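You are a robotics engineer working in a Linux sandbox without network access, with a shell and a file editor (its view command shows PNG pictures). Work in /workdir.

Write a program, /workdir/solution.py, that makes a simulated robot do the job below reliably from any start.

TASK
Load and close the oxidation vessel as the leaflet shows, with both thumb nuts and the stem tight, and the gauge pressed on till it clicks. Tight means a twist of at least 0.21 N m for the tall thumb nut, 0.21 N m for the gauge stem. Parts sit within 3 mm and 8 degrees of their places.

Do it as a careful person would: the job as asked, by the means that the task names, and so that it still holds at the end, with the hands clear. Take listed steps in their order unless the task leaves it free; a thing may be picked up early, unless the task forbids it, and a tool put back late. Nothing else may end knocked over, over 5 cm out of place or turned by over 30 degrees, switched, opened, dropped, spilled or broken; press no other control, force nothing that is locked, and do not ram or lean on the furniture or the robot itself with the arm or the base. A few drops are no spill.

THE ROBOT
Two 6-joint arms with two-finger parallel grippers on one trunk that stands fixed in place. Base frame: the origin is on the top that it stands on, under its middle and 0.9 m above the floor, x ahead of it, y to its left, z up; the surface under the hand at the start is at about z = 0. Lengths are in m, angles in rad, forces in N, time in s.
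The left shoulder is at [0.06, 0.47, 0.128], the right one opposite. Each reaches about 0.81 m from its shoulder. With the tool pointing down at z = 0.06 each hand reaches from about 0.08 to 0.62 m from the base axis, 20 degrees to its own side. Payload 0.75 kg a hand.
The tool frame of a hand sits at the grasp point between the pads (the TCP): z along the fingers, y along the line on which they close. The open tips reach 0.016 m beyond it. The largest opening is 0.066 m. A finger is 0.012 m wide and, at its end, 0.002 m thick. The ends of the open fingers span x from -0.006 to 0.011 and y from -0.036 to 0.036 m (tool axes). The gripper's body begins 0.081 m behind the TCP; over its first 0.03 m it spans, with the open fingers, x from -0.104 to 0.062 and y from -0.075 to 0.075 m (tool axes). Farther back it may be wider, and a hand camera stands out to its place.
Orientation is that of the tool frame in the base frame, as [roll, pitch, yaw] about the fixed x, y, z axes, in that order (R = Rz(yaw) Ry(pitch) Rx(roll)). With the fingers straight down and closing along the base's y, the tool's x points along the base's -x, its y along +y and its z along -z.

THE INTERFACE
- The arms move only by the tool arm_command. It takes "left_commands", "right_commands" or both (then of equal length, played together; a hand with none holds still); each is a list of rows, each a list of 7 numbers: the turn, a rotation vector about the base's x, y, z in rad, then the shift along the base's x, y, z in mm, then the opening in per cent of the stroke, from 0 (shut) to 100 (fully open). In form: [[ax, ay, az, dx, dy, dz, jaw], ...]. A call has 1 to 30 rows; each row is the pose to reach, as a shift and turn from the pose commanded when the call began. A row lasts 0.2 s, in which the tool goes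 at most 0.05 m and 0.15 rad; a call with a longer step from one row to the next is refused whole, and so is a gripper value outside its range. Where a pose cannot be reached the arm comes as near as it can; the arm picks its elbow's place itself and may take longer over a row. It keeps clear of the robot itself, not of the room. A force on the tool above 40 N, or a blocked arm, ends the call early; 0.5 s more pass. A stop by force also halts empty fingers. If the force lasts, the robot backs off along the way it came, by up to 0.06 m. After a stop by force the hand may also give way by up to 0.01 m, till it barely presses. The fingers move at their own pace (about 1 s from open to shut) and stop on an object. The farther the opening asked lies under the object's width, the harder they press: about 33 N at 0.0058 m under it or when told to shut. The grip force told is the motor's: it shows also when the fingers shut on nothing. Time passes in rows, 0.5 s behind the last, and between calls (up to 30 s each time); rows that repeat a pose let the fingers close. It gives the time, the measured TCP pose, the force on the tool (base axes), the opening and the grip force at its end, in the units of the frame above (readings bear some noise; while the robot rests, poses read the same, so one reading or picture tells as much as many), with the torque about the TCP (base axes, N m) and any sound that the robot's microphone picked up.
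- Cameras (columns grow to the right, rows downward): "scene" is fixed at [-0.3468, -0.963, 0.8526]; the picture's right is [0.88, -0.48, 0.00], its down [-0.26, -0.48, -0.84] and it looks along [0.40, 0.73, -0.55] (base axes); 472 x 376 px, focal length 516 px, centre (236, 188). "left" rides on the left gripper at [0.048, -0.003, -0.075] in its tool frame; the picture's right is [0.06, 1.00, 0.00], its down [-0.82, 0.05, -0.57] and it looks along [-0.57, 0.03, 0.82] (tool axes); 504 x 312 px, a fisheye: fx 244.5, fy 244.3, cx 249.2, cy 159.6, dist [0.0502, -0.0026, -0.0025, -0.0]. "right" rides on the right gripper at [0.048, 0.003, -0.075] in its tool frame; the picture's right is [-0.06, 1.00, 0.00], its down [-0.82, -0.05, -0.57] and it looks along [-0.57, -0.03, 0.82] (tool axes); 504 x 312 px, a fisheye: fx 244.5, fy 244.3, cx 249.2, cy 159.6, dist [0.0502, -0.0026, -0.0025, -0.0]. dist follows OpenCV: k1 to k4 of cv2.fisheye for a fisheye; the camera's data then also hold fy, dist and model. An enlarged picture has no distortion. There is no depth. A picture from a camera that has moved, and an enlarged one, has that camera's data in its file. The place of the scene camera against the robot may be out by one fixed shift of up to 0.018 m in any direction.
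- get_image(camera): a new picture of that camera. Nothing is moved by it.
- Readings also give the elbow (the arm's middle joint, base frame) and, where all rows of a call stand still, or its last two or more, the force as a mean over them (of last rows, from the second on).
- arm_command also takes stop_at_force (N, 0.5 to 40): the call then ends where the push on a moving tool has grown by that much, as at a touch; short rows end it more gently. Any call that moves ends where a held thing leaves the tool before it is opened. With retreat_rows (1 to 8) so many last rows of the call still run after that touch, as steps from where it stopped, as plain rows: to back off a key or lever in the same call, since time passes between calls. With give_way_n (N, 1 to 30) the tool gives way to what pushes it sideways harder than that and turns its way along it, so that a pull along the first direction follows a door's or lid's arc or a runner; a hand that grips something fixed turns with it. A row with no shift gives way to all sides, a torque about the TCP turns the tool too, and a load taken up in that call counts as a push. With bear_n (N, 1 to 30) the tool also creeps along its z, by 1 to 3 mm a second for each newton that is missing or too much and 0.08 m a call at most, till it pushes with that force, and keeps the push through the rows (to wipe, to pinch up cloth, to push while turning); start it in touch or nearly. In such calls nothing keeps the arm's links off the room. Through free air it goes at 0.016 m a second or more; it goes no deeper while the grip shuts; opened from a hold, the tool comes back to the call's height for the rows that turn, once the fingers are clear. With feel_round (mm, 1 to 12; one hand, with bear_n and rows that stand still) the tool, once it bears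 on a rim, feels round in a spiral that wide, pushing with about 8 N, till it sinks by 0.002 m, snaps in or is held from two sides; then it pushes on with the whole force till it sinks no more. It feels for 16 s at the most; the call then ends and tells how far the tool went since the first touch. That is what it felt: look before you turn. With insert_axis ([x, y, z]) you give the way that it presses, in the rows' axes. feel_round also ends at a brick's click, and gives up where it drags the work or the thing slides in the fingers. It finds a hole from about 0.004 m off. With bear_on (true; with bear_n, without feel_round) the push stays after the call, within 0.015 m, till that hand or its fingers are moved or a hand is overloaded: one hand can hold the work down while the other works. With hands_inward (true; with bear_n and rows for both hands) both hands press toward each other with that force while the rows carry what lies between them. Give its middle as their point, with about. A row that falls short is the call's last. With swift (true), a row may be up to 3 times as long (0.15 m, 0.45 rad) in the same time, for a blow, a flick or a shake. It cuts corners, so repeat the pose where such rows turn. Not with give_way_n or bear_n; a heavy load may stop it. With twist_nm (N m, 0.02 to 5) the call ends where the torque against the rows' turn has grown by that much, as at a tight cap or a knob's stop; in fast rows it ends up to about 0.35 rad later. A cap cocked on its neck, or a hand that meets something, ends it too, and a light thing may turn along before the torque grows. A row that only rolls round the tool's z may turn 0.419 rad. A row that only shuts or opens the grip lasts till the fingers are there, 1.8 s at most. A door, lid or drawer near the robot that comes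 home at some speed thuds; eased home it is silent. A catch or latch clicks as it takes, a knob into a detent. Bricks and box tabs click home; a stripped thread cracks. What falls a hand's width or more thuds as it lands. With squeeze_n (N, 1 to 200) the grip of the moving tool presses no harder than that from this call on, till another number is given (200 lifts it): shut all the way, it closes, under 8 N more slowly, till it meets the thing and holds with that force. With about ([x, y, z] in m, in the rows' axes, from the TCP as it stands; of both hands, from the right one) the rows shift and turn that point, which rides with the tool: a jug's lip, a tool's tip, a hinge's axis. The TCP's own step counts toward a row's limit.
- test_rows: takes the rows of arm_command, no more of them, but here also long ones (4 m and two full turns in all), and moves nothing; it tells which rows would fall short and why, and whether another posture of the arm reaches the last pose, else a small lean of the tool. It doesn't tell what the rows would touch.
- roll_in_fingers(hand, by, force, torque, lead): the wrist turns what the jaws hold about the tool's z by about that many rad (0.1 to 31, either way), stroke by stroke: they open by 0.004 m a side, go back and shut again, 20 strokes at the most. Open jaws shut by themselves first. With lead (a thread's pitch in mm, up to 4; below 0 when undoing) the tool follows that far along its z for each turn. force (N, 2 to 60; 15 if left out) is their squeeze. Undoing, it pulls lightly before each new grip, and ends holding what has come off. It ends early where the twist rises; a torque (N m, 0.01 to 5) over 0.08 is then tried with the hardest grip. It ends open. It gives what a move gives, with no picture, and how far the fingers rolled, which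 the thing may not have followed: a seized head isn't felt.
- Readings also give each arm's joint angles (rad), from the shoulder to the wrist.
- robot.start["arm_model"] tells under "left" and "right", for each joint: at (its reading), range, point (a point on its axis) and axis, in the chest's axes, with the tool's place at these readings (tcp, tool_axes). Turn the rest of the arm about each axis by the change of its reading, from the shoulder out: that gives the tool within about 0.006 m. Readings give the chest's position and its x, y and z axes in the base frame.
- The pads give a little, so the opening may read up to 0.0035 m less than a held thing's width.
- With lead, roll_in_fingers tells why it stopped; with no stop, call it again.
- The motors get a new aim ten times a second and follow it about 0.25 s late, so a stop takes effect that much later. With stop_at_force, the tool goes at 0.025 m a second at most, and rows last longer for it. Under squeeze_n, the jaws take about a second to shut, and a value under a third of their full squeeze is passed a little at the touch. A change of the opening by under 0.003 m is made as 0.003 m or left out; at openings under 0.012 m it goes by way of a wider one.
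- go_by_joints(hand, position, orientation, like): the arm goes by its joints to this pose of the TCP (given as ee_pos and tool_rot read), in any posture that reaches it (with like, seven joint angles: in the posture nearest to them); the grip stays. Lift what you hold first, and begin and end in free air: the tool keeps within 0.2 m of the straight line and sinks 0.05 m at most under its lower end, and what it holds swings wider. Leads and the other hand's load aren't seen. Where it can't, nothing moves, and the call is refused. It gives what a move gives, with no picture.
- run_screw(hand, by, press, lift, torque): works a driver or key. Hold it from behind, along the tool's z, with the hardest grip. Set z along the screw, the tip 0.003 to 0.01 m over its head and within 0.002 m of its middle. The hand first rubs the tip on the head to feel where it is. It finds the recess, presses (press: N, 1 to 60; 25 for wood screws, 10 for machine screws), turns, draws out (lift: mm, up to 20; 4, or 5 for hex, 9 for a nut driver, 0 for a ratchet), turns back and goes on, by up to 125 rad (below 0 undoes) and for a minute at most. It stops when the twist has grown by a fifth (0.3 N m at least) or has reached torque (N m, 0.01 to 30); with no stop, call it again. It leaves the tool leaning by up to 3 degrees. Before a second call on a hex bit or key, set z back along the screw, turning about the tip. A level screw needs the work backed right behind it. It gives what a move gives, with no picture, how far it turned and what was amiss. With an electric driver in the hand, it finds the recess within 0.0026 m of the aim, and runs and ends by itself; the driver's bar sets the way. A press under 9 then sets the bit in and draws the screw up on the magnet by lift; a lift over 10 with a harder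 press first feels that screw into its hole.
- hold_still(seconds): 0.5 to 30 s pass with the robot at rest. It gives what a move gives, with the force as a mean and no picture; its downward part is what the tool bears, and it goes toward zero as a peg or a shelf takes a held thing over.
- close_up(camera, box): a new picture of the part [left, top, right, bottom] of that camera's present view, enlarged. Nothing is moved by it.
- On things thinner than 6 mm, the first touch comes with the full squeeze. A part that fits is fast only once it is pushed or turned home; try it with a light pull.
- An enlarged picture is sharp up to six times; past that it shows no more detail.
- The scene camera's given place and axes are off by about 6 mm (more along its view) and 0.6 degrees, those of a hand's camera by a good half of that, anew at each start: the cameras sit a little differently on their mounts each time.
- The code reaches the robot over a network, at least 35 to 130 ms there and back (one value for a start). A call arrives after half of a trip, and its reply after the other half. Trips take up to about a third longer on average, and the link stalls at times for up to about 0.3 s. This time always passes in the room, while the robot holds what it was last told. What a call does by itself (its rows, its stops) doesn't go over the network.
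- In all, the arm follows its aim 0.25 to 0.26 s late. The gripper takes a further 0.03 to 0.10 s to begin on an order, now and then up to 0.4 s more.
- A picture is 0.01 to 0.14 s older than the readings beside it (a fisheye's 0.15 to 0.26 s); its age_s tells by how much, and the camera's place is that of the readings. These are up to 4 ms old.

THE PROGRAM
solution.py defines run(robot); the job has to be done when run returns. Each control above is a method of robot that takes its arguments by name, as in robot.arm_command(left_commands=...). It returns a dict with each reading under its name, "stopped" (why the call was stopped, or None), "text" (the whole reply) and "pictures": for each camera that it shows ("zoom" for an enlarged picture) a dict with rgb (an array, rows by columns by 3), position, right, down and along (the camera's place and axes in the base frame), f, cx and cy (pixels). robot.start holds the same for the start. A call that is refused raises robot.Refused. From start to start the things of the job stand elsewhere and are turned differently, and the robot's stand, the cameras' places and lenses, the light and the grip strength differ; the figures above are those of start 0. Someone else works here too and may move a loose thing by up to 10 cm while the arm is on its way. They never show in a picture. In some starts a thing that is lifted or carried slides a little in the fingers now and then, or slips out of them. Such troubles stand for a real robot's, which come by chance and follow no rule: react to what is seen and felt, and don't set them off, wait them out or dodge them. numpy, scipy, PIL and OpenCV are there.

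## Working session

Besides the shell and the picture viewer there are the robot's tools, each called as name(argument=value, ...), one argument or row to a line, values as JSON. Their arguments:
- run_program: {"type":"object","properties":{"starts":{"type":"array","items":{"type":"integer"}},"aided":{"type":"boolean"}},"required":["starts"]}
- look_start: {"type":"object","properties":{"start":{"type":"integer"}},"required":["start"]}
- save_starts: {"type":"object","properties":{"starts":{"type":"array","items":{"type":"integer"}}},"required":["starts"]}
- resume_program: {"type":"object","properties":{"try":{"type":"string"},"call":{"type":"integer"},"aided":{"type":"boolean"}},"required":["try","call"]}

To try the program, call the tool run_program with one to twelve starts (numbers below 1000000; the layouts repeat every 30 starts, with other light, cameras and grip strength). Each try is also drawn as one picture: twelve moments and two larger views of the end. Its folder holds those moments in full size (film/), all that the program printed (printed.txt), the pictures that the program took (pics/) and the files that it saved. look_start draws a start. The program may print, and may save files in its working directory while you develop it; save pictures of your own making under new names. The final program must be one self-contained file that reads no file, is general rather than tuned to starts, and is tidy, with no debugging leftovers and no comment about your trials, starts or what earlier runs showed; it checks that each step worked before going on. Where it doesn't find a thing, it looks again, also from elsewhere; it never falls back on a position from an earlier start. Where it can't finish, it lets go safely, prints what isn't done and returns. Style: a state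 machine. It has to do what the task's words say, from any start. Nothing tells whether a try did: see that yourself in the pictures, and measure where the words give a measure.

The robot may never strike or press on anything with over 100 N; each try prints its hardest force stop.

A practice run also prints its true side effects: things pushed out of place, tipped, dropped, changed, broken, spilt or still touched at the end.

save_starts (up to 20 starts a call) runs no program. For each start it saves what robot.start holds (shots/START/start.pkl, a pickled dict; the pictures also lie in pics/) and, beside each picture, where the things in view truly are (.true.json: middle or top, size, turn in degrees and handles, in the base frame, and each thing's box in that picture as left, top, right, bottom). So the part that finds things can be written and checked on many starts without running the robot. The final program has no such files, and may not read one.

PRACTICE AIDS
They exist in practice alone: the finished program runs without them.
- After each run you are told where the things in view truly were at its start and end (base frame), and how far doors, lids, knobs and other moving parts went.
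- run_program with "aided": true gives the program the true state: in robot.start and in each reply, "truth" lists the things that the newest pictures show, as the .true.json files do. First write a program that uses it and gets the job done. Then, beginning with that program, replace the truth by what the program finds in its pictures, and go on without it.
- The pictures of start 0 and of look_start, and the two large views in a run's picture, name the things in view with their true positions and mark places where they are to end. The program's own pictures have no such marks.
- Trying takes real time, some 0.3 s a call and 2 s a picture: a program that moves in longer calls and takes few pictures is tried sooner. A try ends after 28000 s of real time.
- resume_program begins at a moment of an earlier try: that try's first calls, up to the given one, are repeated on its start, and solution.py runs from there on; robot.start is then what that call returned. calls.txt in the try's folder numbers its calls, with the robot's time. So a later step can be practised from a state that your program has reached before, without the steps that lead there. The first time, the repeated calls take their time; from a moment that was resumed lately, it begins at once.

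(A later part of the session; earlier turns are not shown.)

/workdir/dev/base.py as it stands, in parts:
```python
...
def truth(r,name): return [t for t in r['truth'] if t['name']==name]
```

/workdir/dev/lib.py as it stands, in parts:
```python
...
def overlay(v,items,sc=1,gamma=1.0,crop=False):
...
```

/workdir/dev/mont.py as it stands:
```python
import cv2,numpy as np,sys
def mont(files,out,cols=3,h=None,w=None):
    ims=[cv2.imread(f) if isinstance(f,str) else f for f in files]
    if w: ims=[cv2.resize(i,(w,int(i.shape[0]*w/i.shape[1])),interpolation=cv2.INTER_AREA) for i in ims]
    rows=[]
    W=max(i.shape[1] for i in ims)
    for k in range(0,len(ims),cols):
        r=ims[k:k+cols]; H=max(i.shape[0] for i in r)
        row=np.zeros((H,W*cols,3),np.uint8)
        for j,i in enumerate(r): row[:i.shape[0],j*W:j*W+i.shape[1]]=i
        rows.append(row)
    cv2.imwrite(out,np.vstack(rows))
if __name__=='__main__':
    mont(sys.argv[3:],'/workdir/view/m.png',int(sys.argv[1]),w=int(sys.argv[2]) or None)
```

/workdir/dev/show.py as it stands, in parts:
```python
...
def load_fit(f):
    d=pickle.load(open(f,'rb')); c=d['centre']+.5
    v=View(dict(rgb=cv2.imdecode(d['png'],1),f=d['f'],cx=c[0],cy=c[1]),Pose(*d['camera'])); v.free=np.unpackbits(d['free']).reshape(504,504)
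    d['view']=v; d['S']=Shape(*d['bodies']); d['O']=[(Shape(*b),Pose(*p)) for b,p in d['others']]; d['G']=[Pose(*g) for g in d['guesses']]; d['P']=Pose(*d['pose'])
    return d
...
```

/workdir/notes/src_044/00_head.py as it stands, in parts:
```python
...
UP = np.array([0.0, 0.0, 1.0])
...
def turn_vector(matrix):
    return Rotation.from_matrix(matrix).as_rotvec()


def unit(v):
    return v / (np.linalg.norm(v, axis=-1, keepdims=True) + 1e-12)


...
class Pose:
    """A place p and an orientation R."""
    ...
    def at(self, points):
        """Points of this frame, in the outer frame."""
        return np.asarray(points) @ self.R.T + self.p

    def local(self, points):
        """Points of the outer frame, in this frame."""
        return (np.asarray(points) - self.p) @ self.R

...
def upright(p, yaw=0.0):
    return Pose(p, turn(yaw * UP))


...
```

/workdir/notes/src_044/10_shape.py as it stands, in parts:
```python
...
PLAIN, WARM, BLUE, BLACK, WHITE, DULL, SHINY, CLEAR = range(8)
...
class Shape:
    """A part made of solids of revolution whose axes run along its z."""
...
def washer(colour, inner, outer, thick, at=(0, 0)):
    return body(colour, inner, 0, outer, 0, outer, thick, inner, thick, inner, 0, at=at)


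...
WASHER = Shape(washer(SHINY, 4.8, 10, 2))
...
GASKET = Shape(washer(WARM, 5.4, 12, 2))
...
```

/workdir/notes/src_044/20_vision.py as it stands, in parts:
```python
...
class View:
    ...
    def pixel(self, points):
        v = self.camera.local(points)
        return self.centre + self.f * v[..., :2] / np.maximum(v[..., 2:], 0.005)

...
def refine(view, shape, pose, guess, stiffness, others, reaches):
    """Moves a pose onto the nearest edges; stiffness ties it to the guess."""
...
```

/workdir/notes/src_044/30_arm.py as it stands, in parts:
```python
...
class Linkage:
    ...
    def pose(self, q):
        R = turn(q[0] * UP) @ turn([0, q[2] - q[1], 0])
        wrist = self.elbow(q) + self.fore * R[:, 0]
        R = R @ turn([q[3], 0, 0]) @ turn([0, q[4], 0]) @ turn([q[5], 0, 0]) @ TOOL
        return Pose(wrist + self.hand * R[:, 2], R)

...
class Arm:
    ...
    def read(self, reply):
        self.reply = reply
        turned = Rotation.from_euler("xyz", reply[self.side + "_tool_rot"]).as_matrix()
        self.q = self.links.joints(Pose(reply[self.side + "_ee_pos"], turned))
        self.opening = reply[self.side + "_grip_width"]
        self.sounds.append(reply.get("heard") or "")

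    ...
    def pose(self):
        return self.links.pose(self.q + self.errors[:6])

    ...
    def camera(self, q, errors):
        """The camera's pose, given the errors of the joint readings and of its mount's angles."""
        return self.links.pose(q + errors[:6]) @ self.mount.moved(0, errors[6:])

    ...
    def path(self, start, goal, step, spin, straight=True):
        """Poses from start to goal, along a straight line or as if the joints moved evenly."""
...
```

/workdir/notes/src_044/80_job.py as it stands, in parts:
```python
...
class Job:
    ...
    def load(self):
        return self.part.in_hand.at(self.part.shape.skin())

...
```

```bash
cd /workdir && for s in 114 122 143 121; do echo == $s; grep -E "lowered|TROUBLE insert|TRUTH insert|\] miss |STATE (insert|carry)" runs/043_start$s/log.txt | awk '/STATE carry (gasket|washer)/{p=1} /STATE carry (nut|stem)/{p=0} p' | cut -c1-200; done
```

```text
== 114
[244 448] STATE carry washer left
[246 454] miss [  0.08   0.32 -10.85] [ 0.28  0.15 -0.  ]
[249 460] miss [-0.44 -0.55  1.06] [-0.09  0.02  0.  ]
[254 472] miss [-0.12 -0.35 -0.21] [-0.13  0.   -0.  ]
[254 472] STATE insert washer left
[256 474] lowered [ 0.29 -1.16  3.8 ] wanted 4.2369 0.2492 [0.9, -0.6, 3.6]
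[256 474] TRUTH insert washer [([0.138, 0.105, 0.017], 0, 0.016, -111.0), ([0.34, 0.031, 0.106], 3, 0.104, -171.0)]
[272 499] STATE carry washer right
[274 506] miss [ 0.41 -1.13 -7.92] [-0.17  0.54  0.  ]
[276 509] miss [ 0.1  -0.25 -0.31] [-0.06 -0.22 -0.  ]
[276 509] STATE insert washer right
[278 511] lowered [0.3  0.38 6.47] wanted 5.4725 0.1803 [0.7, 0.7, 3.7]
[278 511] TRUTH insert washer [([0.34, -0.092, 0.108], 1, 0.106, 175.0), ([0.34, 0.032, 0.101], 0, 0.1, -171.0)]
[528 960] STATE carry gasket right
[531 971] miss [ 2.53 -3.28 -6.68] [-0.49  1.01 -0.  ]
[533 975] miss [ 0.05 -0.16 -0.18] [ 0.1  -0.04 -0.  ]
[533 975] STATE insert gasket right
[535 977] lowered [ 0.82 -0.03  8.09] wanted 3.5 0.0973 [2.1, 6.2, 3.3]
[535 977] TROUBLE insert the gasket does not go in [([0.342, -0.031, 0.142], 1, 0.141, 104.0)]
[536 979] STATE carry gasket right
[538 982] miss [ 1.59 -2.61 -5.32] [ 0.09 -0.08  0.  ]
[540 986] miss [-0.58  0.06 -1.14] [-0.    0.22 -0.  ]
[540 986] STATE insert gasket right
[542 989] lowered [ 1.26 -0.12  8.46] wanted 3.5538 0.8223 [2.6, 4.9, 4.0]
[542 989] TROUBLE insert the gasket does not go in [([0.342, -0.031, 0.142], 4, 0.14, 74.0)]
[543 991] STATE carry gasket right
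[545 995] miss [ 2.24 -2.3  -6.53] [-0.88 -0.47 -0.  ]
[547 998] miss [ 0.41 -0.36  1.07] [-0.37 -0.2   0.  ]
[547 998] STATE insert gasket right
[549 1001] lowered [ 0.11 -0.05  4.76] wanted 3.8148 0.3282 [2.6, 3.8, 0.8]
[549 1001] TRUTH insert gasket [([0.341, -0.031, 0.139], 2, 0.137, 44.0)]
== 122
[230 452] STATE carry washer left
[232 459] miss [ 0.07  0.81 -7.87] [-0.22 -0.01 -0.  ]
[234 462] miss [-0.82 -0.77  0.38] [-0.4 -0.2  0. ]
[237 468] miss [-0.48 -0.08 -1.14] [-0.08  0.14 -0.  ]
[237 468] STATE insert washer left
[239 470] lowered [0.07 0.08 4.32] wanted 4.4116 0.4812 [0.5, 0.5, 1.7]
[239 470] TRUTH insert washer [([0.29, 0.082, 0.106], 1, 0.105, 171.0), ([0.319, 0.193, 0.017], 0, 0.016, -84.0)]
[253 488] STATE carry washer left
[256 496] miss [ 0.6  -0.8  -6.55] [-0.47  0.01  0.  ]
[259 502] miss [-0.84 -0.29 -0.02] [-0.04  0.03  0.  ]
[262 508] miss [ 0.05 -0.17 -2.33] [-0.08  0.19  0.  ]
[262 508] STATE insert washer left
[264 509] lowered [ 0.44 -2.42  6.97] wanted 4.0268 5.4567 [1.0, -0.5, 8.0]
[264 509] TRUTH insert washer [([0.29, 0.082, 0.101], 0, 0.1, 171.0), ([0.291, -0.043, 0.109], 8, 0.106, 1.0)]
[519 979] STATE carry gasket right
[522 989] miss [ 1.07 -3.55 -7.47] [-0.26  0.8   0.  ]
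[524 993] miss [0.22 0.25 0.61] [-0.09 -0.18  0.  ]
[524 993] STATE insert gasket right
[526 995] lowered [ 0.38 -0.21  7.01] wanted 3.5 0.4607 [3.6, 8.0, 2.7]
[526 995] TROUBLE insert the gasket does not go in [([0.292, 0.02, 0.142], 1, 0.141, 127.0)]
[527 998] STATE carry gasket right
[529 1002] miss [ 0.62 -3.51 -5.09] [0.38 0.   0.  ]
[531 1006] miss [-0.55 -0.22  0.4 ] [-0.08  0.15 -0.  ]
[531 1006] STATE insert gasket right
[533 1008] lowered [0.65 0.32 7.42] wanted 3.5 0.5224 [3.5, 6.8, 3.4]
[533 1008] TROUBLE insert the gasket does not go in [([0.292, 0.02, 0.142], 2, 0.141, 67.0)]
[534 1010] STATE carry gasket right
[536 1014] miss [-1.3  -1.54 -6.75] [-0.29 -0.16  0.  ]
[538 1018] miss [ 0.07 -0.29 -1.05] [-0.58 -0.19  0.  ]
[538 1018] STATE insert gasket right
[540 1020] lowered [0.37 0.49 5.22] wanted 3.5 1.0934 [3.9, 8.0, 1.8]
[540 1020] TRUTH insert gasket [([0.292, 0.02, 0.139], 3, 0.138, 37.0)]
== 143
[249 480] STATE carry washer left
[251 487] miss [-1.49  0.76 -6.84] [-0.45  0.36  0.  ]
[255 496] miss [0.74 0.66 0.83] [-0.11  0.08 -0.  ]
[258 502] miss [-0.09 -0.33  0.09] [-0.27  0.28  0.  ]
[258 502] STATE insert washer left
[260 504] lowered [-0.35 -0.02  3.6 ] wanted 4.589 0.5881 [1.6, -1.1, 1.4]
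[260 504] TRUTH insert washer [([0.34, 0.133, 0.106], 1, 0.105, 164.0), ([0.245, 0.22, 0.017], 0, 0.016, -90.0)]
[276 529] STATE carry washer left
[278 536] miss [-2.35 -1.22 -7.15] [-0.35  0.03  0.  ]
[280 539] miss [1.09 0.11 1.2 ] [ 0.32  0.22 -0.  ]
[285 551] miss [ 0.57  0.69 -0.02] [-0.05  0.19  0.  ]
[287 554] miss [ 0.11 -0.4   2.81] [-0.08  0.23 -0.  ]
[287 554] STATE insert washer left
[289 556] lowered [0.23 0.3  6.84] wanted 3.5 0.4966 [2.5, -0.9, 6.0]
[289 556] TROUBLE insert the washer does not go in [([0.34, 0.132, 0.101], 0, 0.1, 164.0), ([0.339, 0.007, 0.11], 1, 0.109, -16.0)]
[290 558] STATE carry washer left
[293 569] miss [-0.63  1.65 -7.95] [-0.21  0.03  0.  ]
[297 578] miss [ 0.29 -0.7  -0.58] [ 0.02 -0.3   0.  ]
[301 587] miss [ 1.31  0.28 -0.31] [-0.05 -0.12  0.  ]
[306 599] miss [ 0.74  0.06 -0.72] [-0.08 -0.04  0.  ]
[306 599] STATE insert washer left
[308 600] lowered [ 0.14 -1.25  7.95] wanted 3.7152 0.1917 [-0.4, -0.2, 5.8]
[308 600] TROUBLE insert the washer does not go in [([0.34, 0.132, 0.101], 0, 0.1, 164.0), ([0.34, 0.007, 0.107], 2, 0.105, 89.0)]
[309 602] STATE carry washer left
[312 613] miss [ -2.84  -1.26 -10.66] [0.24 0.29 0.  ]
[315 619] miss [-0.29 -0.89  1.2 ] [ 0.06 -0.23 -0.  ]
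[319 628] miss [ 0.28 -0.1  -0.48] [ 0.07  0.32 -0.  ]
[319 628] STATE insert washer left
[321 630] lowered [0.04 0.62 5.05] wanted 3.5 0.5925 [1.6, -0.3, 1.8]
[321 630] TRUTH insert washer [([0.339, 0.132, 0.101], 0, 0.1, 164.0), ([0.339, 0.008, 0.107], 2, 0.105, -16.0)]
[586 1102] STATE carry gasket left
[588 1109] miss [ 0.41  0.82 -7.12] [0.81 0.28 0.  ]
[592 1118] miss [-0.1  -0.03  0.69] [ 0.24 -0.38 -0.  ]
[592 1118] STATE insert gasket left
[594 1121] lowered [-0.46  0.42  4.  ] wanted 3.917 0.6815 [3.6, -2.7, 7.1]
[594 1121] TRUTH insert gasket [([0.339, 0.069, 0.138], 2, 0.137, -25.0)]
== 121
[273 537] STATE carry washer left
[275 544] miss [-1.39  0.69 -9.06] [-0.38 -0.18 -0.  ]
[278 550] miss [-0.12 -0.31 -0.8 ] [-0.06  0.05  0.  ]
[278 550] STATE insert washer left
[280 552] lowered [-0.86 -0.31  5.74] wanted 4.7117 0.2511 [0.3, -0.4, 2.3]
[280 552] TRUTH insert washer [([0.153, 0.134, 0.017], 0, 0.016, -85.0), ([0.239, 0.032, 0.108], 1, 0.107, -174.0)]
[296 573] STATE carry washer left
[299 581] miss [ 1.36  1.27 -8.18] [-0.39  0.13  0.  ]
[301 584] miss [-0.24  0.88 -2.5 ] [ 0.12 -0.22  0.  ]
[306 596] miss [ 0.46  0.34 -0.69] [-0.12 -0.25  0.  ]
[306 596] STATE insert washer left
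[308 598] lowered [-0.14 -1.74  9.48] wanted 5.3935 1.1857 [-0.5, -0.2, 5.7]
[308 598] TROUBLE insert the washer does not go in [([0.24, -0.094, 0.111], 1, 0.11, 39.0), ([0.24, 0.032, 0.101], 0, 0.1, -175.0)]
[309 600] STATE carry washer left
[311 603] miss [ 0.35 -0.35 -2.56] [-1.49  0.13 -0.  ]
[314 609] miss [ 0.38 -0.15 -2.  ] [-0.96  0.02 -0.  ]
[314 609] STATE insert washer left
[316 611] lowered [-1.01 -0.01  4.95] wanted 4.1245 0.5714 [1.9, -3.1, 5.4]
[316 611] TRUTH insert washer [([0.24, -0.091, 0.108], 1, 0.106, 8.0), ([0.24, 0.032, 0.103], 1, 0.101, -175.0)]
[628 1184] STATE carry gasket right
[630 1190] miss [  1.59  -3.12 -10.75] [-0.35 -1.04  0.  ]
[632 1194] miss [-0.53  0.11  3.9 ] [ 0.42 -0.01  0.  ]
[635 1200] miss [-0.45  0.38  1.26] [ 0.35 -0.54 -0.  ]
[635 1200] STATE insert gasket right
[637 1203] lowered [ 0.64 -0.25  5.03] wanted 3.5201 0.4538 [0.0, 1.5, 1.9]
[637 1203] TRUTH insert gasket [([0.241, -0.031, 0.139], 1, 0.138, -80.0)]
```

```bash
cd /workdir && ls -d runs/04[0-3]_* runs/039_* | wc -l; ls runs/043_start122/fits | sed -n '150,175p' | tr '\n' ' '; cat dev/cp.py; sed -n 1,25p dev/show.py; python3 - <<'EOF'
import pickle,glob
f=sorted(glob.glob('/workdir/runs/043_start122/fits/*GASKET*'))[-3]
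d=pickle.load(open(f,'rb')); print(f,d['state']); print({k:v for k,v in d['truth'].items() if k in('copper gasket','steel vessel head')}); print(list(d['truth']))
EOF
```

```text
52
f150_WASHER.pkl f151_WASHER.pkl f152_WASHER.pkl f153_WASHER.pkl f154_WASHER.pkl f155_WASHER.pkl f156_WASHER.pkl f157_WASHER.pkl f158_mix.pkl f159_WASHER.pkl f160_mix.pkl f161_WASHER.pkl f162_mix.pkl f163_WASHER.pkl f164_mix.pkl f165_mix.pkl f166_WASHER.pkl f167_WASHER.pkl f168_WASHER.pkl f169_WASHER.pkl f170_WASHER.pkl f171_WASHER.pkl f172_WASHER.pkl f173_mix.pkl f174_WASHER.pkl f175_mix.pkl # load_cp(run, call) -> job from a checkpoint, offline
exec(open('/workdir/dev/sv.py').read())
import io
class _R:
    class Refused(Exception): pass
def load_cp(run,tag):
    f=sorted(glob.glob('/workdir/runs/%s*/cp/%s*.pkl'%(run,tag)))[0]
    S={**globals(),**{'K'+k:v for k,v in KINDS.items()},'robot':_R,'refused':_R.Refused}
    class U(pickle.Unpickler):
        def persistent_load(s,k): return S[k] if isinstance(k,str) else {**k[1],'rgb':cv2.imdecode(k[2],1)}
        def find_class(s,m,n): return globals()[n] if n in globals() and isinstance(globals()[n],type) else super().find_class(m,n)
    return U(open(f,'rb')).load()[1]
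# show.py RUN cols width fit-numbers...  : overlays of logged fits
exec(open('/workdir/dev/lib.py').read())
def load_fit(f):
    d=pickle.load(open(f,'rb')); c=d['centre']+.5
    v=View(dict(rgb=cv2.imdecode(d['png'],1),f=d['f'],cx=c[0],cy=c[1]),Pose(*d['camera'])); v.free=np.unpackbits(d['free']).reshape(504,504)
    d['view']=v; d['S']=Shape(*d['bodies']); d['O']=[(Shape(*b),Pose(*p)) for b,p in d['others']]; d['G']=[Pose(*g) for g in d['guesses']]; d['P']=Pose(*d['pose'])
    return d
def rundir(r): return sorted(glob.glob('/workdir/runs/%s*'%r))[-1]
if __name__=='__main__':
    R=rundir(sys.argv[1]); ims=[]
    for n in sys.argv[4:]:
        raw=n.endswith('r'); ds=[load_fit(glob.glob(R+'/fits/f%03d_*'%int(k))[0]) for k in n.rstrip('r').split('+')]
        sc=max(1,int(sys.argv[3])/504)
        im=overlay(ds[0]['view'],[] if raw else [(d['S'],d['P'],d['O']) for d in ds],sc,gamma=.85)
        cv2.putText(im,'%s q%.2f'%(n,ds[0]['quality']),(5,20),0,.7,(0,0,255),2); ims.append(im)
    mont(ims,'/workdir/view/m.png',int(sys.argv[2]),w=int(sys.argv[3]))
/workdir/runs/043_start122/fits/f294_GASKET.pkl align
{'steel vessel head': [{'name': 'steel vessel head', 'centre': [0.291, 0.02, 0.117], 'size': [0.148, 0.062, 0.05], 'yaw': 90.0, 'tilt': 0, 'foot_top_z': [0.092, 0.142]}], 'copper gasket': [{'name': 'copper gasket', 'centre': [0.292, 0.02, 0.151], 'size': [0.024, 0.023, 0.002], 'yaw': 37.0, 'tilt': 1, 'foot_top_z': [0.149, 0.152]}]}
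['glass liner', 'copper coil', 'white liner cover', 'hold-down spring', 'black seal ring', 'steel vessel head', 'steel washer', 'copper gasket', 'tall thumb nut', 'gauge stem', 'pressure gauge', 'peg board', 'rib board', 'leaflet']
```

```bash
cd /workdir && export OMP_NUM_THREADS=1 OPENBLAS_NUM_THREADS=1; cat > dev/bias.py <<'EOF'
# bias.py RUNS : vision's held-part-against-vessel against truth
exec(open('/workdir/dev/lib.py').read())
NAMES={'LINER':'glass liner','COIL':'copper coil','COVER':'white liner cover','SPRING':'hold-down spring','RING':'black seal ring','HEAD':'steel vessel head','WASHER':'steel washer','NUT':'tall thumb nut','GASKET':'copper gasket','STEM':'gauge stem','GAUGE':'pressure gauge'}
out={}
for R in sorted(sum([glob.glob('/workdir/runs/%s_*'%r) for r in sys.argv[1].split(',')],[])):
    F=sorted(glob.glob(R+'/fits/*.pkl'),key=lambda f:int(os.path.basename(f)[1:].split('_')[0]))
    vt=None
    for a,b in zip(F,F[1:]):
        nm=os.path.basename(a).split('_')[1][:-4]
        if nm not in NAMES or not (b.endswith('mix.pkl') or b.endswith('VESSEL.pkl')): continue
        A,B=pickle.load(open(a,'rb')),pickle.load(open(b,'rb'))
        if A['state'] not in('align','insert') or B['state']!=A['state'] or A['f']!=B['f']: continue
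        V=Pose(*B['pose']); H=Pose(*A['pose']); S=globals()[nm]; cam=Pose(*A['camera'])
        if vt is None:
            vt=np.array([.34+.05*round((V.p[0]-.34)/.05),-.03+.05*round((V.p[1]+.03)/.05),0])
        T=A['truth'].get(NAMES[nm])
        if not T: continue
        m=V.local(H.at(S.middle)); yaw=np.pi/2*round(V.yaw/(np.pi/2)); seen=upright(vt,yaw).at(m)
        t=min((np.array(t['centre']) for t in T),key=lambda c:np.linalg.norm(c-seen))
        e=(seen-t)*1000
        if np.linalg.norm(e)>8: continue
        ray=unit(H.at(S.middle)-cam.p); fw=unit(ray*[1,1,0]); sd=np.cross(UP,fw)
        out.setdefault(nm,[]).append((e@fw,e@sd,e[2],e@ray,np.degrees(np.arccos(-ray[2])),os.path.basename(R),A['state']))
pickle.dump(out,open('/tmp/bias.pkl','wb'))
for k,v in out.items():
    a=np.array([r[:5] for r in v]); print('%-7s n %3d  mean fw %.2f sd %.2f z %.2f ray %.2f | std'%(k,len(a),*a.mean(0)[:4]),a.std(0)[:4].round(2),'slant %.0f'%a[:,4].mean())
    runs=sorted({r[5] for r in v}); per=np.array([np.mean([r[:4] for r in v if r[5]==x],0) for x in runs]); print('        between runs',per.std(0).round(2))
EOF
time python3 dev/bias.py 043,041,040,039
```

```text
LINER   n 243  mean fw 0.26 sd -0.08 z -1.35 ray 1.30 | std [0.58 0.39 0.73 0.77] slant 25
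        between runs [0.24 0.22 0.54 0.5 ]
COIL    n 254  mean fw 1.27 sd -0.04 z -0.93 ray 1.42 | std [1.31 0.56 1.32 1.33] slant 26
        between runs [0.6  0.39 0.98 0.93]
COVER   n 196  mean fw 0.17 sd -0.01 z 0.21 ray 0.01 | std [1.32 0.54 1.34 1.29] slant 31
        between runs [1.11 0.42 1.29 1.07]
SPRING  n 202  mean fw 0.95 sd 0.21 z -1.41 ray 1.70 | std [1.39 0.84 2.06 2.32] slant 34
        between runs [1.02 0.74 1.48 1.66]
RING    n 193  mean fw 0.49 sd -0.03 z -1.36 ray 1.43 | std [0.74 0.61 0.76 0.89] slant 31
        between runs [0.59 0.51 0.62 0.71]
HEAD    n 263  mean fw 0.16 sd 0.07 z 0.81 ray -0.54 | std [0.9  0.75 0.95 1.05] slant 34
        between runs [0.68 0.56 0.76 0.85]
WASHER  n 415  mean fw 0.47 sd 0.05 z -0.70 ray 0.85 | std [0.93 0.56 1.25 1.4 ] slant 33
        between runs [0.48 0.38 0.71 0.76]
NUT     n 377  mean fw 1.00 sd -0.12 z -1.52 ray 1.80 | std [0.81 0.59 1.   1.1 ] slant 26
        between runs [0.56 0.35 0.58 0.64]
GASKET  n 216  mean fw 1.10 sd 0.02 z -1.51 ray 1.94 | std [0.98 0.67 0.73 0.92] slant 34
        between runs [0.81 0.6  0.34 0.56]
STEM    n 176  mean fw 0.28 sd -0.42 z 0.40 ray -0.16 | std [0.66 0.78 0.5  0.59] slant 36
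        between runs [0.62 0.74 0.39 0.52]
GAUGE   n 203  mean fw 0.12 sd 0.31 z 1.13 ray -0.84 | std [0.74 0.71 0.79 0.93] slant 41
        between runs [0.68 0.61 0.55 0.73]
real	0m5.194s
user	0m1.431s
sys	0m0.322s
```

```bash
cd /workdir && export OMP_NUM_THREADS=1 OPENBLAS_NUM_THREADS=1; cat > dev/bias2.py <<'EOF'
# pairs of (held, stack) fits, refitted with other shape tables
import sys; sys.argv=sys.argv[:]
src=open('/workdir/dev/show.py').read().split("if __name__")[0]; exec(src)
NAMES={'LINER':'glass liner','COIL':'copper coil','COVER':'white liner cover','SPRING':'hold-down spring','RING':'black seal ring','HEAD':'steel vessel head','WASHER':'steel washer','NUT':'tall thumb nut','GASKET':'copper gasket','STEM':'gauge stem','GAUGE':'pressure gauge'}
def pairs(runs,want,last_only=True):
    for R in sorted(sum([glob.glob('/workdir/runs/%s_*'%r) for r in runs.split(',')],[])):
        F=sorted(glob.glob(R+'/fits/*.pkl'),key=lambda f:int(os.path.basename(f)[1:].split('_')[0])); got=[]
        for a,b in zip(F,F[1:]):
            if os.path.basename(a).split('_')[1][:-4]!=want or not (b.endswith('mix.pkl') or b.endswith('VESSEL.pkl')): continue
            A,B=pickle.load(open(a,'rb')),pickle.load(open(b,'rb'))
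            if A['state'] in('align','insert') and B['state']==A['state'] and A['f']==B['f'] and A['truth'].get(NAMES[want]): got.append((a,b,A['state']))
        for (a,b,s),nxt in zip(got,got[1:]+[(0,0,'')]):
            if s=='align' and (nxt[2]=='insert' or not last_only): yield a,b
def error(nm,S,H,V,cam,truth):
    vt=np.array([.34+.05*round((V.p[0]-.34)/.05),-.03+.05*round((V.p[1]+.03)/.05),0])
    if nm in('GASKET','STEM','GAUGE') and truth.get('steel vessel head'): vt[:2]=truth['steel vessel head'][0]['centre'][:2]
    m=V.local(H.at(S.middle)); yaw=np.pi/2*round(V.yaw/(np.pi/2)); seen=upright(vt,yaw).at(m)
    t=min((np.array(t['centre']) for t in truth[NAMES[nm]]),key=lambda c:np.linalg.norm(c-seen))
    e=(seen-t)*1000; ray=unit(H.at(S.middle)-cam.p); fw=unit(ray*[1,1,0]); sd=np.cross(UP,fw)
    return e@fw,e@sd,e[2],e@ray
def again(d,S,others=None):
    g=min(d['G'],key=lambda g:np.linalg.norm(turn_vector(d['P'].R@g.R.T)))
    return refine(d['view'],S,d['P'],g,d['stiffness'],d['O'] if others is None else others,(4,3,2,2,2))
def trial(nm,variants,runs='043,041,040,039'):
    res={k:[] for k in variants}
    for a,b in pairs(runs,nm):
        A,B=load_fit(a),load_fit(b)
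        for k,S in variants.items():
            f=again(A,S); res[k].append((*error(nm,S,f.pose,B['P'],A['view'].camera,A['truth']),f.quality,np.linalg.norm(f.pose.at(S.middle)-A['view'].camera.p)*1000))
    for k,v in res.items():
        v=np.array(v); v=v[abs(v[:,3])<6]; print('%-7s %-22s n %d fw %.2f sd %.2f z %.2f ray %.2f q %.3f dist %.0f | std'%(nm,k,len(v),*v.mean(0)),v.std(0)[:4].round(2),flush=True)
    return res
EOF
cat > /tmp/b1.py <<'EOF'
exec(open('/workdir/dev/bias2.py').read())
trial('GASKET',{(i,o,t):Shape(washer(WARM,i,o,t)) for i,o,t in[(5.4,12,2),(5.3,11.8,2),(5.4,11.8,2),(5.5,11.8,2),(5.6,11.8,2),(5.4,11.7,2),(5.4,11.8,1.8),(5.4,11.8,1.6)]})
trial('WASHER',{(i,o,t):Shape(washer(SHINY,i,o,t)) for i,o,t in[(4.8,10,2),(4.8,9.9,2),(4.7,9.9,2),(4.9,9.9,2),(4.8,9.9,1.8),(4.8,9.8,2)]})
EOF
time python3 /tmp/b1.py
```

```text
GASKET  (5.4, 12, 2)           n 59 fw 1.13 sd -0.02 z -1.57 ray 1.97 q 0.601 dist 99 | std [0.77 0.43 0.61 0.81]
GASKET  (5.3, 11.8, 2)         n 59 fw 0.41 sd -0.02 z -0.44 ray 0.61 q 0.596 dist 97 | std [0.66 0.43 0.65 0.82]
GASKET  (5.4, 11.8, 2)         n 59 fw 0.39 sd -0.02 z -0.40 ray 0.56 q 0.617 dist 97 | std [0.68 0.43 0.64 0.84]
GASKET  (5.5, 11.8, 2)         n 59 fw 0.42 sd -0.03 z -0.46 ray 0.63 q 0.643 dist 97 | std [0.65 0.44 0.59 0.77]
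GASKET  (5.6, 11.8, 2)         n 59 fw 0.46 sd -0.03 z -0.50 ray 0.68 q 0.672 dist 97 | std [0.63 0.43 0.55 0.73]
GASKET  (5.4, 11.7, 2)         n 59 fw 0.02 sd -0.03 z 0.18 ray -0.14 q 0.625 dist 97 | std [0.65 0.43 0.68 0.86]
GASKET  (5.4, 11.8, 1.8)       n 59 fw 0.18 sd -0.01 z -0.09 ray 0.18 q 0.627 dist 97 | std [0.6  0.43 0.62 0.76]
GASKET  (5.4, 11.8, 1.6)       n 59 fw 0.08 sd -0.01 z 0.06 ray 0.00 q 0.643 dist 97 | std [0.59 0.43 0.61 0.76]
WASHER  (4.8, 10, 2)           n 101 fw 0.47 sd 0.07 z -0.63 ray 0.80 q 0.694 dist 97 | std [0.76 0.51 1.21 1.27]
WASHER  (4.8, 9.9, 2)          n 103 fw 0.33 sd 0.07 z -0.43 ray 0.55 q 0.697 dist 97 | std [0.8  0.51 1.31 1.41]
WASHER  (4.7, 9.9, 2)          n 103 fw 0.30 sd 0.08 z -0.36 ray 0.48 q 0.663 dist 97 | std [0.82 0.51 1.31 1.41]
WASHER  (4.9, 9.9, 2)          n 102 fw 0.39 sd 0.06 z -0.55 ray 0.68 q 0.706 dist 97 | std [0.76 0.52 1.25 1.32]
WASHER  (4.8, 9.9, 1.8)        n 103 fw 0.34 sd 0.06 z -0.39 ray 0.52 q 0.660 dist 97 | std [0.81 0.52 1.33 1.42]
WASHER  (4.8, 9.8, 2)          n 103 fw 0.18 sd 0.06 z -0.19 ray 0.26 q 0.695 dist 97 | std [0.81 0.52 1.32 1.42]
real	0m13.719s
user	0m13.511s
sys	0m0.188s
```

```bash
cd /workdir && export OMP_NUM_THREADS=1 OPENBLAS_NUM_THREADS=1; cat > /tmp/b1.py <<'EOF'
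exec(open('/workdir/dev/bias2.py').read())
if sys.argv[1]=='g': trial('GASKET',{(i,o,t):Shape(washer(WARM,i,o,t)) for i in(5.6,5.75,5.9) for o in (11.7,11.8,11.9) for t in(1.2,1.5,1.8)})
else: trial('WASHER',{(i,o,t):Shape(washer(SHINY,i,o,t)) for i in(4.8,4.95,5.1) for o in (9.7,9.85,10) for t in(1.9,2.1,2.3)})
EOF
python3 /tmp/b1.py g > /tmp/g.txt & python3 /tmp/b1.py w > /tmp/w.txt; wait; cat /tmp/g.txt /tmp/w.txt
```

```text
GASKET  (5.6, 11.7, 1.2)       n 59 fw -0.32 sd -0.02 z 0.73 ray -0.79 q 0.736 dist 96 | std [0.56 0.43 0.63 0.74]
GASKET  (5.6, 11.7, 1.5)       n 59 fw -0.20 sd -0.03 z 0.53 ray -0.56 q 0.755 dist 96 | std [0.53 0.43 0.58 0.68]
GASKET  (5.6, 11.7, 1.8)       n 59 fw -0.06 sd -0.03 z 0.30 ray -0.29 q 0.715 dist 96 | std [0.53 0.43 0.59 0.69]
GASKET  (5.6, 11.8, 1.2)       n 59 fw 0.01 sd -0.02 z 0.19 ray -0.15 q 0.761 dist 97 | std [0.52 0.42 0.54 0.63]
GASKET  (5.6, 11.8, 1.5)       n 59 fw 0.17 sd -0.03 z -0.06 ray 0.14 q 0.753 dist 97 | std [0.52 0.43 0.53 0.64]
GASKET  (5.6, 11.8, 1.8)       n 59 fw 0.31 sd -0.03 z -0.30 ray 0.43 q 0.699 dist 97 | std [0.54 0.43 0.54 0.65]
GASKET  (5.6, 11.9, 1.2)       n 59 fw 0.34 sd -0.02 z -0.35 ray 0.49 q 0.772 dist 97 | std [0.49 0.42 0.47 0.54]
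GASKET  (5.6, 11.9, 1.5)       n 59 fw 0.52 sd -0.02 z -0.65 ray 0.85 q 0.745 dist 98 | std [0.54 0.43 0.49 0.59]
GASKET  (5.6, 11.9, 1.8)       n 59 fw 0.66 sd -0.03 z -0.87 ray 1.11 q 0.684 dist 98 | std [0.57 0.43 0.55 0.65]
GASKET  (5.75, 11.7, 1.2)      n 59 fw 0.01 sd 0.00 z 0.15 ray -0.13 q 0.640 dist 97 | std [0.68 0.43 0.88 1.04]
GASKET  (5.75, 11.7, 1.5)      n 59 fw -0.14 sd -0.02 z 0.49 ray -0.49 q 0.723 dist 96 | std [0.56 0.43 0.64 0.76]
GASKET  (5.75, 11.7, 1.8)      n 59 fw -0.04 sd -0.03 z 0.37 ray -0.33 q 0.763 dist 96 | std [0.55 0.42 0.62 0.75]
GASKET  (5.75, 11.8, 1.2)      n 59 fw 0.10 sd 0.00 z 0.03 ray 0.03 q 0.671 dist 97 | std [0.53 0.42 0.64 0.73]
GASKET  (5.75, 11.8, 1.5)      n 59 fw 0.16 sd -0.02 z 0.04 ray 0.06 q 0.741 dist 97 | std [0.54 0.43 0.58 0.69]
GASKET  (5.75, 11.8, 1.8)      n 59 fw 0.34 sd -0.03 z -0.23 ray 0.39 q 0.756 dist 97 | std [0.56 0.43 0.58 0.71]
GASKET  (5.75, 11.9, 1.2)      n 59 fw 0.47 sd 0.01 z -0.55 ray 0.73 q 0.703 dist 97 | std [0.52 0.42 0.6  0.67]
GASKET  (5.75, 11.9, 1.5)      n 59 fw 0.57 sd -0.02 z -0.65 ray 0.86 q 0.752 dist 98 | std [0.56 0.42 0.55 0.66]
GASKET  (5.75, 11.9, 1.8)      n 59 fw 0.72 sd -0.03 z -0.87 ray 1.14 q 0.742 dist 98 | std [0.57 0.42 0.54 0.66]
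GASKET  (5.9, 11.7, 1.2)       n 59 fw 0.38 sd 0.02 z -0.41 ray 0.55 q 0.578 dist 97 | std [0.8  0.43 1.01 1.22]
GASKET  (5.9, 11.7, 1.5)       n 59 fw 0.22 sd 0.00 z -0.14 ray 0.24 q 0.648 dist 97 | std [0.68 0.43 0.93 1.08]
GASKET  (5.9, 11.7, 1.8)       n 59 fw 0.09 sd -0.01 z 0.17 ray -0.10 q 0.723 dist 97 | std [0.53 0.42 0.64 0.75]
GASKET  (5.9, 11.8, 1.2)       n 59 fw 0.32 sd 0.02 z -0.40 ray 0.51 q 0.595 dist 97 | std [0.61 0.44 0.86 0.96]
GASKET  (5.9, 11.8, 1.5)       n 59 fw 0.22 sd -0.02 z -0.10 ray 0.21 q 0.666 dist 97 | std [0.51 0.42 0.62 0.7 ]
GASKET  (5.9, 11.8, 1.8)       n 59 fw 0.36 sd -0.02 z -0.24 ray 0.41 q 0.749 dist 97 | std [0.55 0.42 0.57 0.71]
GASKET  (5.9, 11.9, 1.2)       n 59 fw 0.48 sd 0.02 z -0.64 ray 0.81 q 0.610 dist 98 | std [0.52 0.43 0.74 0.79]
GASKET  (5.9, 11.9, 1.5)       n 59 fw 0.51 sd -0.01 z -0.60 ray 0.79 q 0.691 dist 97 | std [0.52 0.42 0.6  0.67]
GASKET  (5.9, 11.9, 1.8)       n 59 fw 0.71 sd -0.03 z -0.79 ray 1.07 q 0.761 dist 98 | std [0.59 0.42 0.53 0.69]
WASHER  (4.8, 9.7, 1.9)        n 103 fw 0.08 sd 0.06 z -0.01 ray 0.05 q 0.651 dist 96 | std [0.8  0.52 1.29 1.39]
WASHER  (4.8, 9.7, 2.1)        n 103 fw 0.02 sd 0.06 z 0.02 ray -0.01 q 0.697 dist 96 | std [0.82 0.52 1.33 1.44]
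WASHER  (4.8, 9.7, 2.3)        n 103 fw 0.04 sd 0.06 z -0.05 ray 0.06 q 0.711 dist 96 | std [0.82 0.52 1.32 1.42]
WASHER  (4.8, 9.85, 1.9)       n 103 fw 0.26 sd 0.06 z -0.28 ray 0.38 q 0.678 dist 97 | std [0.8  0.52 1.31 1.41]
WASHER  (4.8, 9.85, 2.1)       n 103 fw 0.25 sd 0.06 z -0.32 ray 0.41 q 0.710 dist 97 | std [0.8  0.52 1.28 1.38]
WASHER  (4.8, 9.85, 2.3)       n 103 fw 0.31 sd 0.06 z -0.46 ray 0.56 q 0.710 dist 97 | std [0.82 0.52 1.31 1.41]
WASHER  (4.8, 10, 1.9)         n 103 fw 0.50 sd 0.07 z -0.69 ray 0.87 q 0.678 dist 97 | std [0.82 0.51 1.38 1.47]
WASHER  (4.8, 10, 2.1)         n 101 fw 0.48 sd 0.07 z -0.68 ray 0.85 q 0.699 dist 97 | std [0.76 0.52 1.19 1.26]
WASHER  (4.8, 10, 2.3)         n 101 fw 0.55 sd 0.07 z -0.81 ray 1.00 q 0.689 dist 97 | std [0.76 0.52 1.17 1.23]
WASHER  (4.95, 9.7, 1.9)       n 103 fw 0.24 sd 0.06 z -0.33 ray 0.41 q 0.602 dist 97 | std [0.75 0.52 1.28 1.35]
WASHER  (4.95, 9.7, 2.1)       n 103 fw 0.15 sd 0.06 z -0.28 ray 0.32 q 0.645 dist 97 | std [0.79 0.52 1.29 1.38]
WASHER  (4.95, 9.7, 2.3)       n 103 fw 0.15 sd 0.06 z -0.31 ray 0.35 q 0.674 dist 97 | std [0.79 0.52 1.29 1.38]
WASHER  (4.95, 9.85, 1.9)      n 102 fw 0.38 sd 0.06 z -0.54 ray 0.66 q 0.657 dist 97 | std [0.73 0.52 1.21 1.26]
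WASHER  (4.95, 9.85, 2.1)      n 103 fw 0.38 sd 0.06 z -0.60 ray 0.72 q 0.699 dist 97 | std [0.78 0.52 1.31 1.39]
WASHER  (4.95, 9.85, 2.3)      n 102 fw 0.40 sd 0.06 z -0.67 ray 0.79 q 0.718 dist 97 | std [0.77 0.52 1.24 1.31]
WASHER  (4.95, 10, 1.9)        n 100 fw 0.55 sd 0.07 z -0.77 ray 0.96 q 0.684 dist 97 | std [0.73 0.52 1.12 1.17]
WASHER  (4.95, 10, 2.1)        n 100 fw 0.57 sd 0.07 z -0.85 ray 1.04 q 0.722 dist 97 | std [0.72 0.52 1.08 1.13]
WASHER  (4.95, 10, 2.3)        n 99 fw 0.62 sd 0.07 z -0.95 ray 1.15 q 0.726 dist 97 | std [0.69 0.52 0.97 1.  ]
WASHER  (5.1, 9.7, 1.9)        n 102 fw 0.28 sd 0.08 z -0.45 ray 0.52 q 0.509 dist 97 | std [0.74 0.53 1.2  1.28]
WASHER  (5.1, 9.7, 2.1)        n 102 fw 0.20 sd 0.08 z -0.40 ray 0.44 q 0.540 dist 97 | std [0.75 0.52 1.2  1.28]
WASHER  (5.1, 9.7, 2.3)        n 102 fw 0.17 sd 0.08 z -0.38 ray 0.41 q 0.568 dist 97 | std [0.73 0.51 1.18 1.24]
WASHER  (5.1, 9.85, 1.9)       n 103 fw 0.47 sd 0.07 z -0.72 ray 0.87 q 0.566 dist 97 | std [0.76 0.52 1.28 1.35]
WASHER  (5.1, 9.85, 2.1)       n 103 fw 0.42 sd 0.07 z -0.71 ray 0.83 q 0.603 dist 97 | std [0.77 0.52 1.28 1.36]
WASHER  (5.1, 9.85, 2.3)       n 102 fw 0.42 sd 0.07 z -0.72 ray 0.84 q 0.627 dist 97 | std [0.74 0.52 1.17 1.23]
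WASHER  (5.1, 10, 1.9)         n 101 fw 0.66 sd 0.07 z -0.99 ray 1.20 q 0.609 dist 98 | std [0.75 0.52 1.2  1.26]
WASHER  (5.1, 10, 2.1)         n 101 fw 0.64 sd 0.08 z -1.02 ray 1.23 q 0.647 dist 98 | std [0.73 0.52 1.16 1.21]
WASHER  (5.1, 10, 2.3)         n 99 fw 0.67 sd 0.08 z -1.06 ray 1.27 q 0.666 dist 98 | std [0.68 0.52 0.95 0.97]
```

```bash
cd /workdir && export OMP_NUM_THREADS=1 OPENBLAS_NUM_THREADS=1; cat > /tmp/b2.py <<'EOF'
exec(open('/workdir/dev/bias2.py').read())
rows=[]
for a,b in pairs('043,041,040,039','WASHER'):
    A,B=load_fit(a),load_fit(b); e=error('WASHER',WASHER,A['P'],B['P'],A['view'].camera,A['truth']); rows.append((e[3],a,b,A['quality'],B['quality'],e))
rows.sort(key=lambda r:r[0]); print(np.round([r[0] for r in rows],1))
ims=[]
for r in rows[:4]+rows[-8:]:
    A,B=load_fit(r[1]),load_fit(r[2]); print(r[1].split('runs/')[1],np.round(r[5],1),'q %.2f %.2f'%r[3:5])
    im=overlay(A['view'],[(A['S'],A['P'],A['O']),(B['S'],B['P'],B['O'])],2,gamma=.85); c=(A['view'].pixel(A['P'].p)*2).astype(int); x,y=np.clip(c-170,0,1008-340)
    im=im[y:y+340,x:x+340].copy(); cv2.putText(im,'%.1f'%r[0],(5,20),0,.7,(0,0,255),2); ims.append(im)
mont(ims,'/workdir/view/m.png',4,w=340)
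EOF
python3 /tmp/b2.py
```

```text
[-1.9 -1.6 -1.6 -1.5 -1.4 -1.2 -1.  -0.9 -0.8 -0.7 -0.7 -0.6 -0.6 -0.4 -0.4 -0.3 -0.3 -0.3 -0.2 -0.2 -0.1 -0.1  0.   0.1  0.1  0.1  0.1  0.1  0.1  0.2  0.2  0.2  0.2  0.2  0.2  0.2  0.3  0.3  0.4
  0.4  0.4  0.5  0.5  0.6  0.6  0.6  0.7  0.7  0.8  0.8  0.8  0.9  0.9  0.9  0.9  0.9  0.9  0.9  0.9  1.   1.   1.   1.   1.   1.   1.   1.   1.1  1.1  1.1  1.2  1.2  1.2  1.3  1.3  1.3  1.3  1.4
  1.5  1.5  1.6  1.6  1.7  1.7  1.8  1.8  1.8  1.9  1.9  1.9  2.   2.1  2.1  2.2  2.3  2.4  2.6  4.4  4.8  5.7  6.1  6.1  6.3]
039_start63/fits/f167_WASHER.pkl [-0.2  1.   2.1 -1.9] q 0.61 0.48
043_start116/fits/f157_WASHER.pkl [-0.7 -0.3  1.5 -1.6] q 0.63 0.63
043_start143/fits/f184_WASHER.pkl [-0.4  0.1  1.6 -1.6] q 0.69 0.60
039_start63/fits/f187_WASHER.pkl [-0.5 -0.2  1.4 -1.5] q 0.61 0.53
041_start111/fits/f181_WASHER.pkl [ 0.8 -0.1 -2.3  2.4] q 0.58 0.59
040_start99/fits/f186_WASHER.pkl [ 2.2  0.2 -1.8  2.6] q 0.66 0.68
043_start117/fits/f175_WASHER.pkl [ 1.8 -0.3 -4.1  4.4] q 0.51 0.54
039_start86/fits/f156_WASHER.pkl [ 2.2 -0.6 -4.2  4.8] q 0.54 0.56
041_start103/fits/f177_WASHER.pkl [ 2.1 -0.6 -5.3  5.7] q 0.57 0.57
039_start71/fits/f189_WASHER.pkl [ 2.7  0.  -5.4  6.1] q 0.51 0.52
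039_start84/fits/f210_WASHER.pkl [ 2.8 -0.1 -5.5  6.1] q 0.53 0.51
043_start121/fits/f175_WASHER.pkl [ 3.3 -0.2 -5.4  6.3] q 0.52 0.55
```

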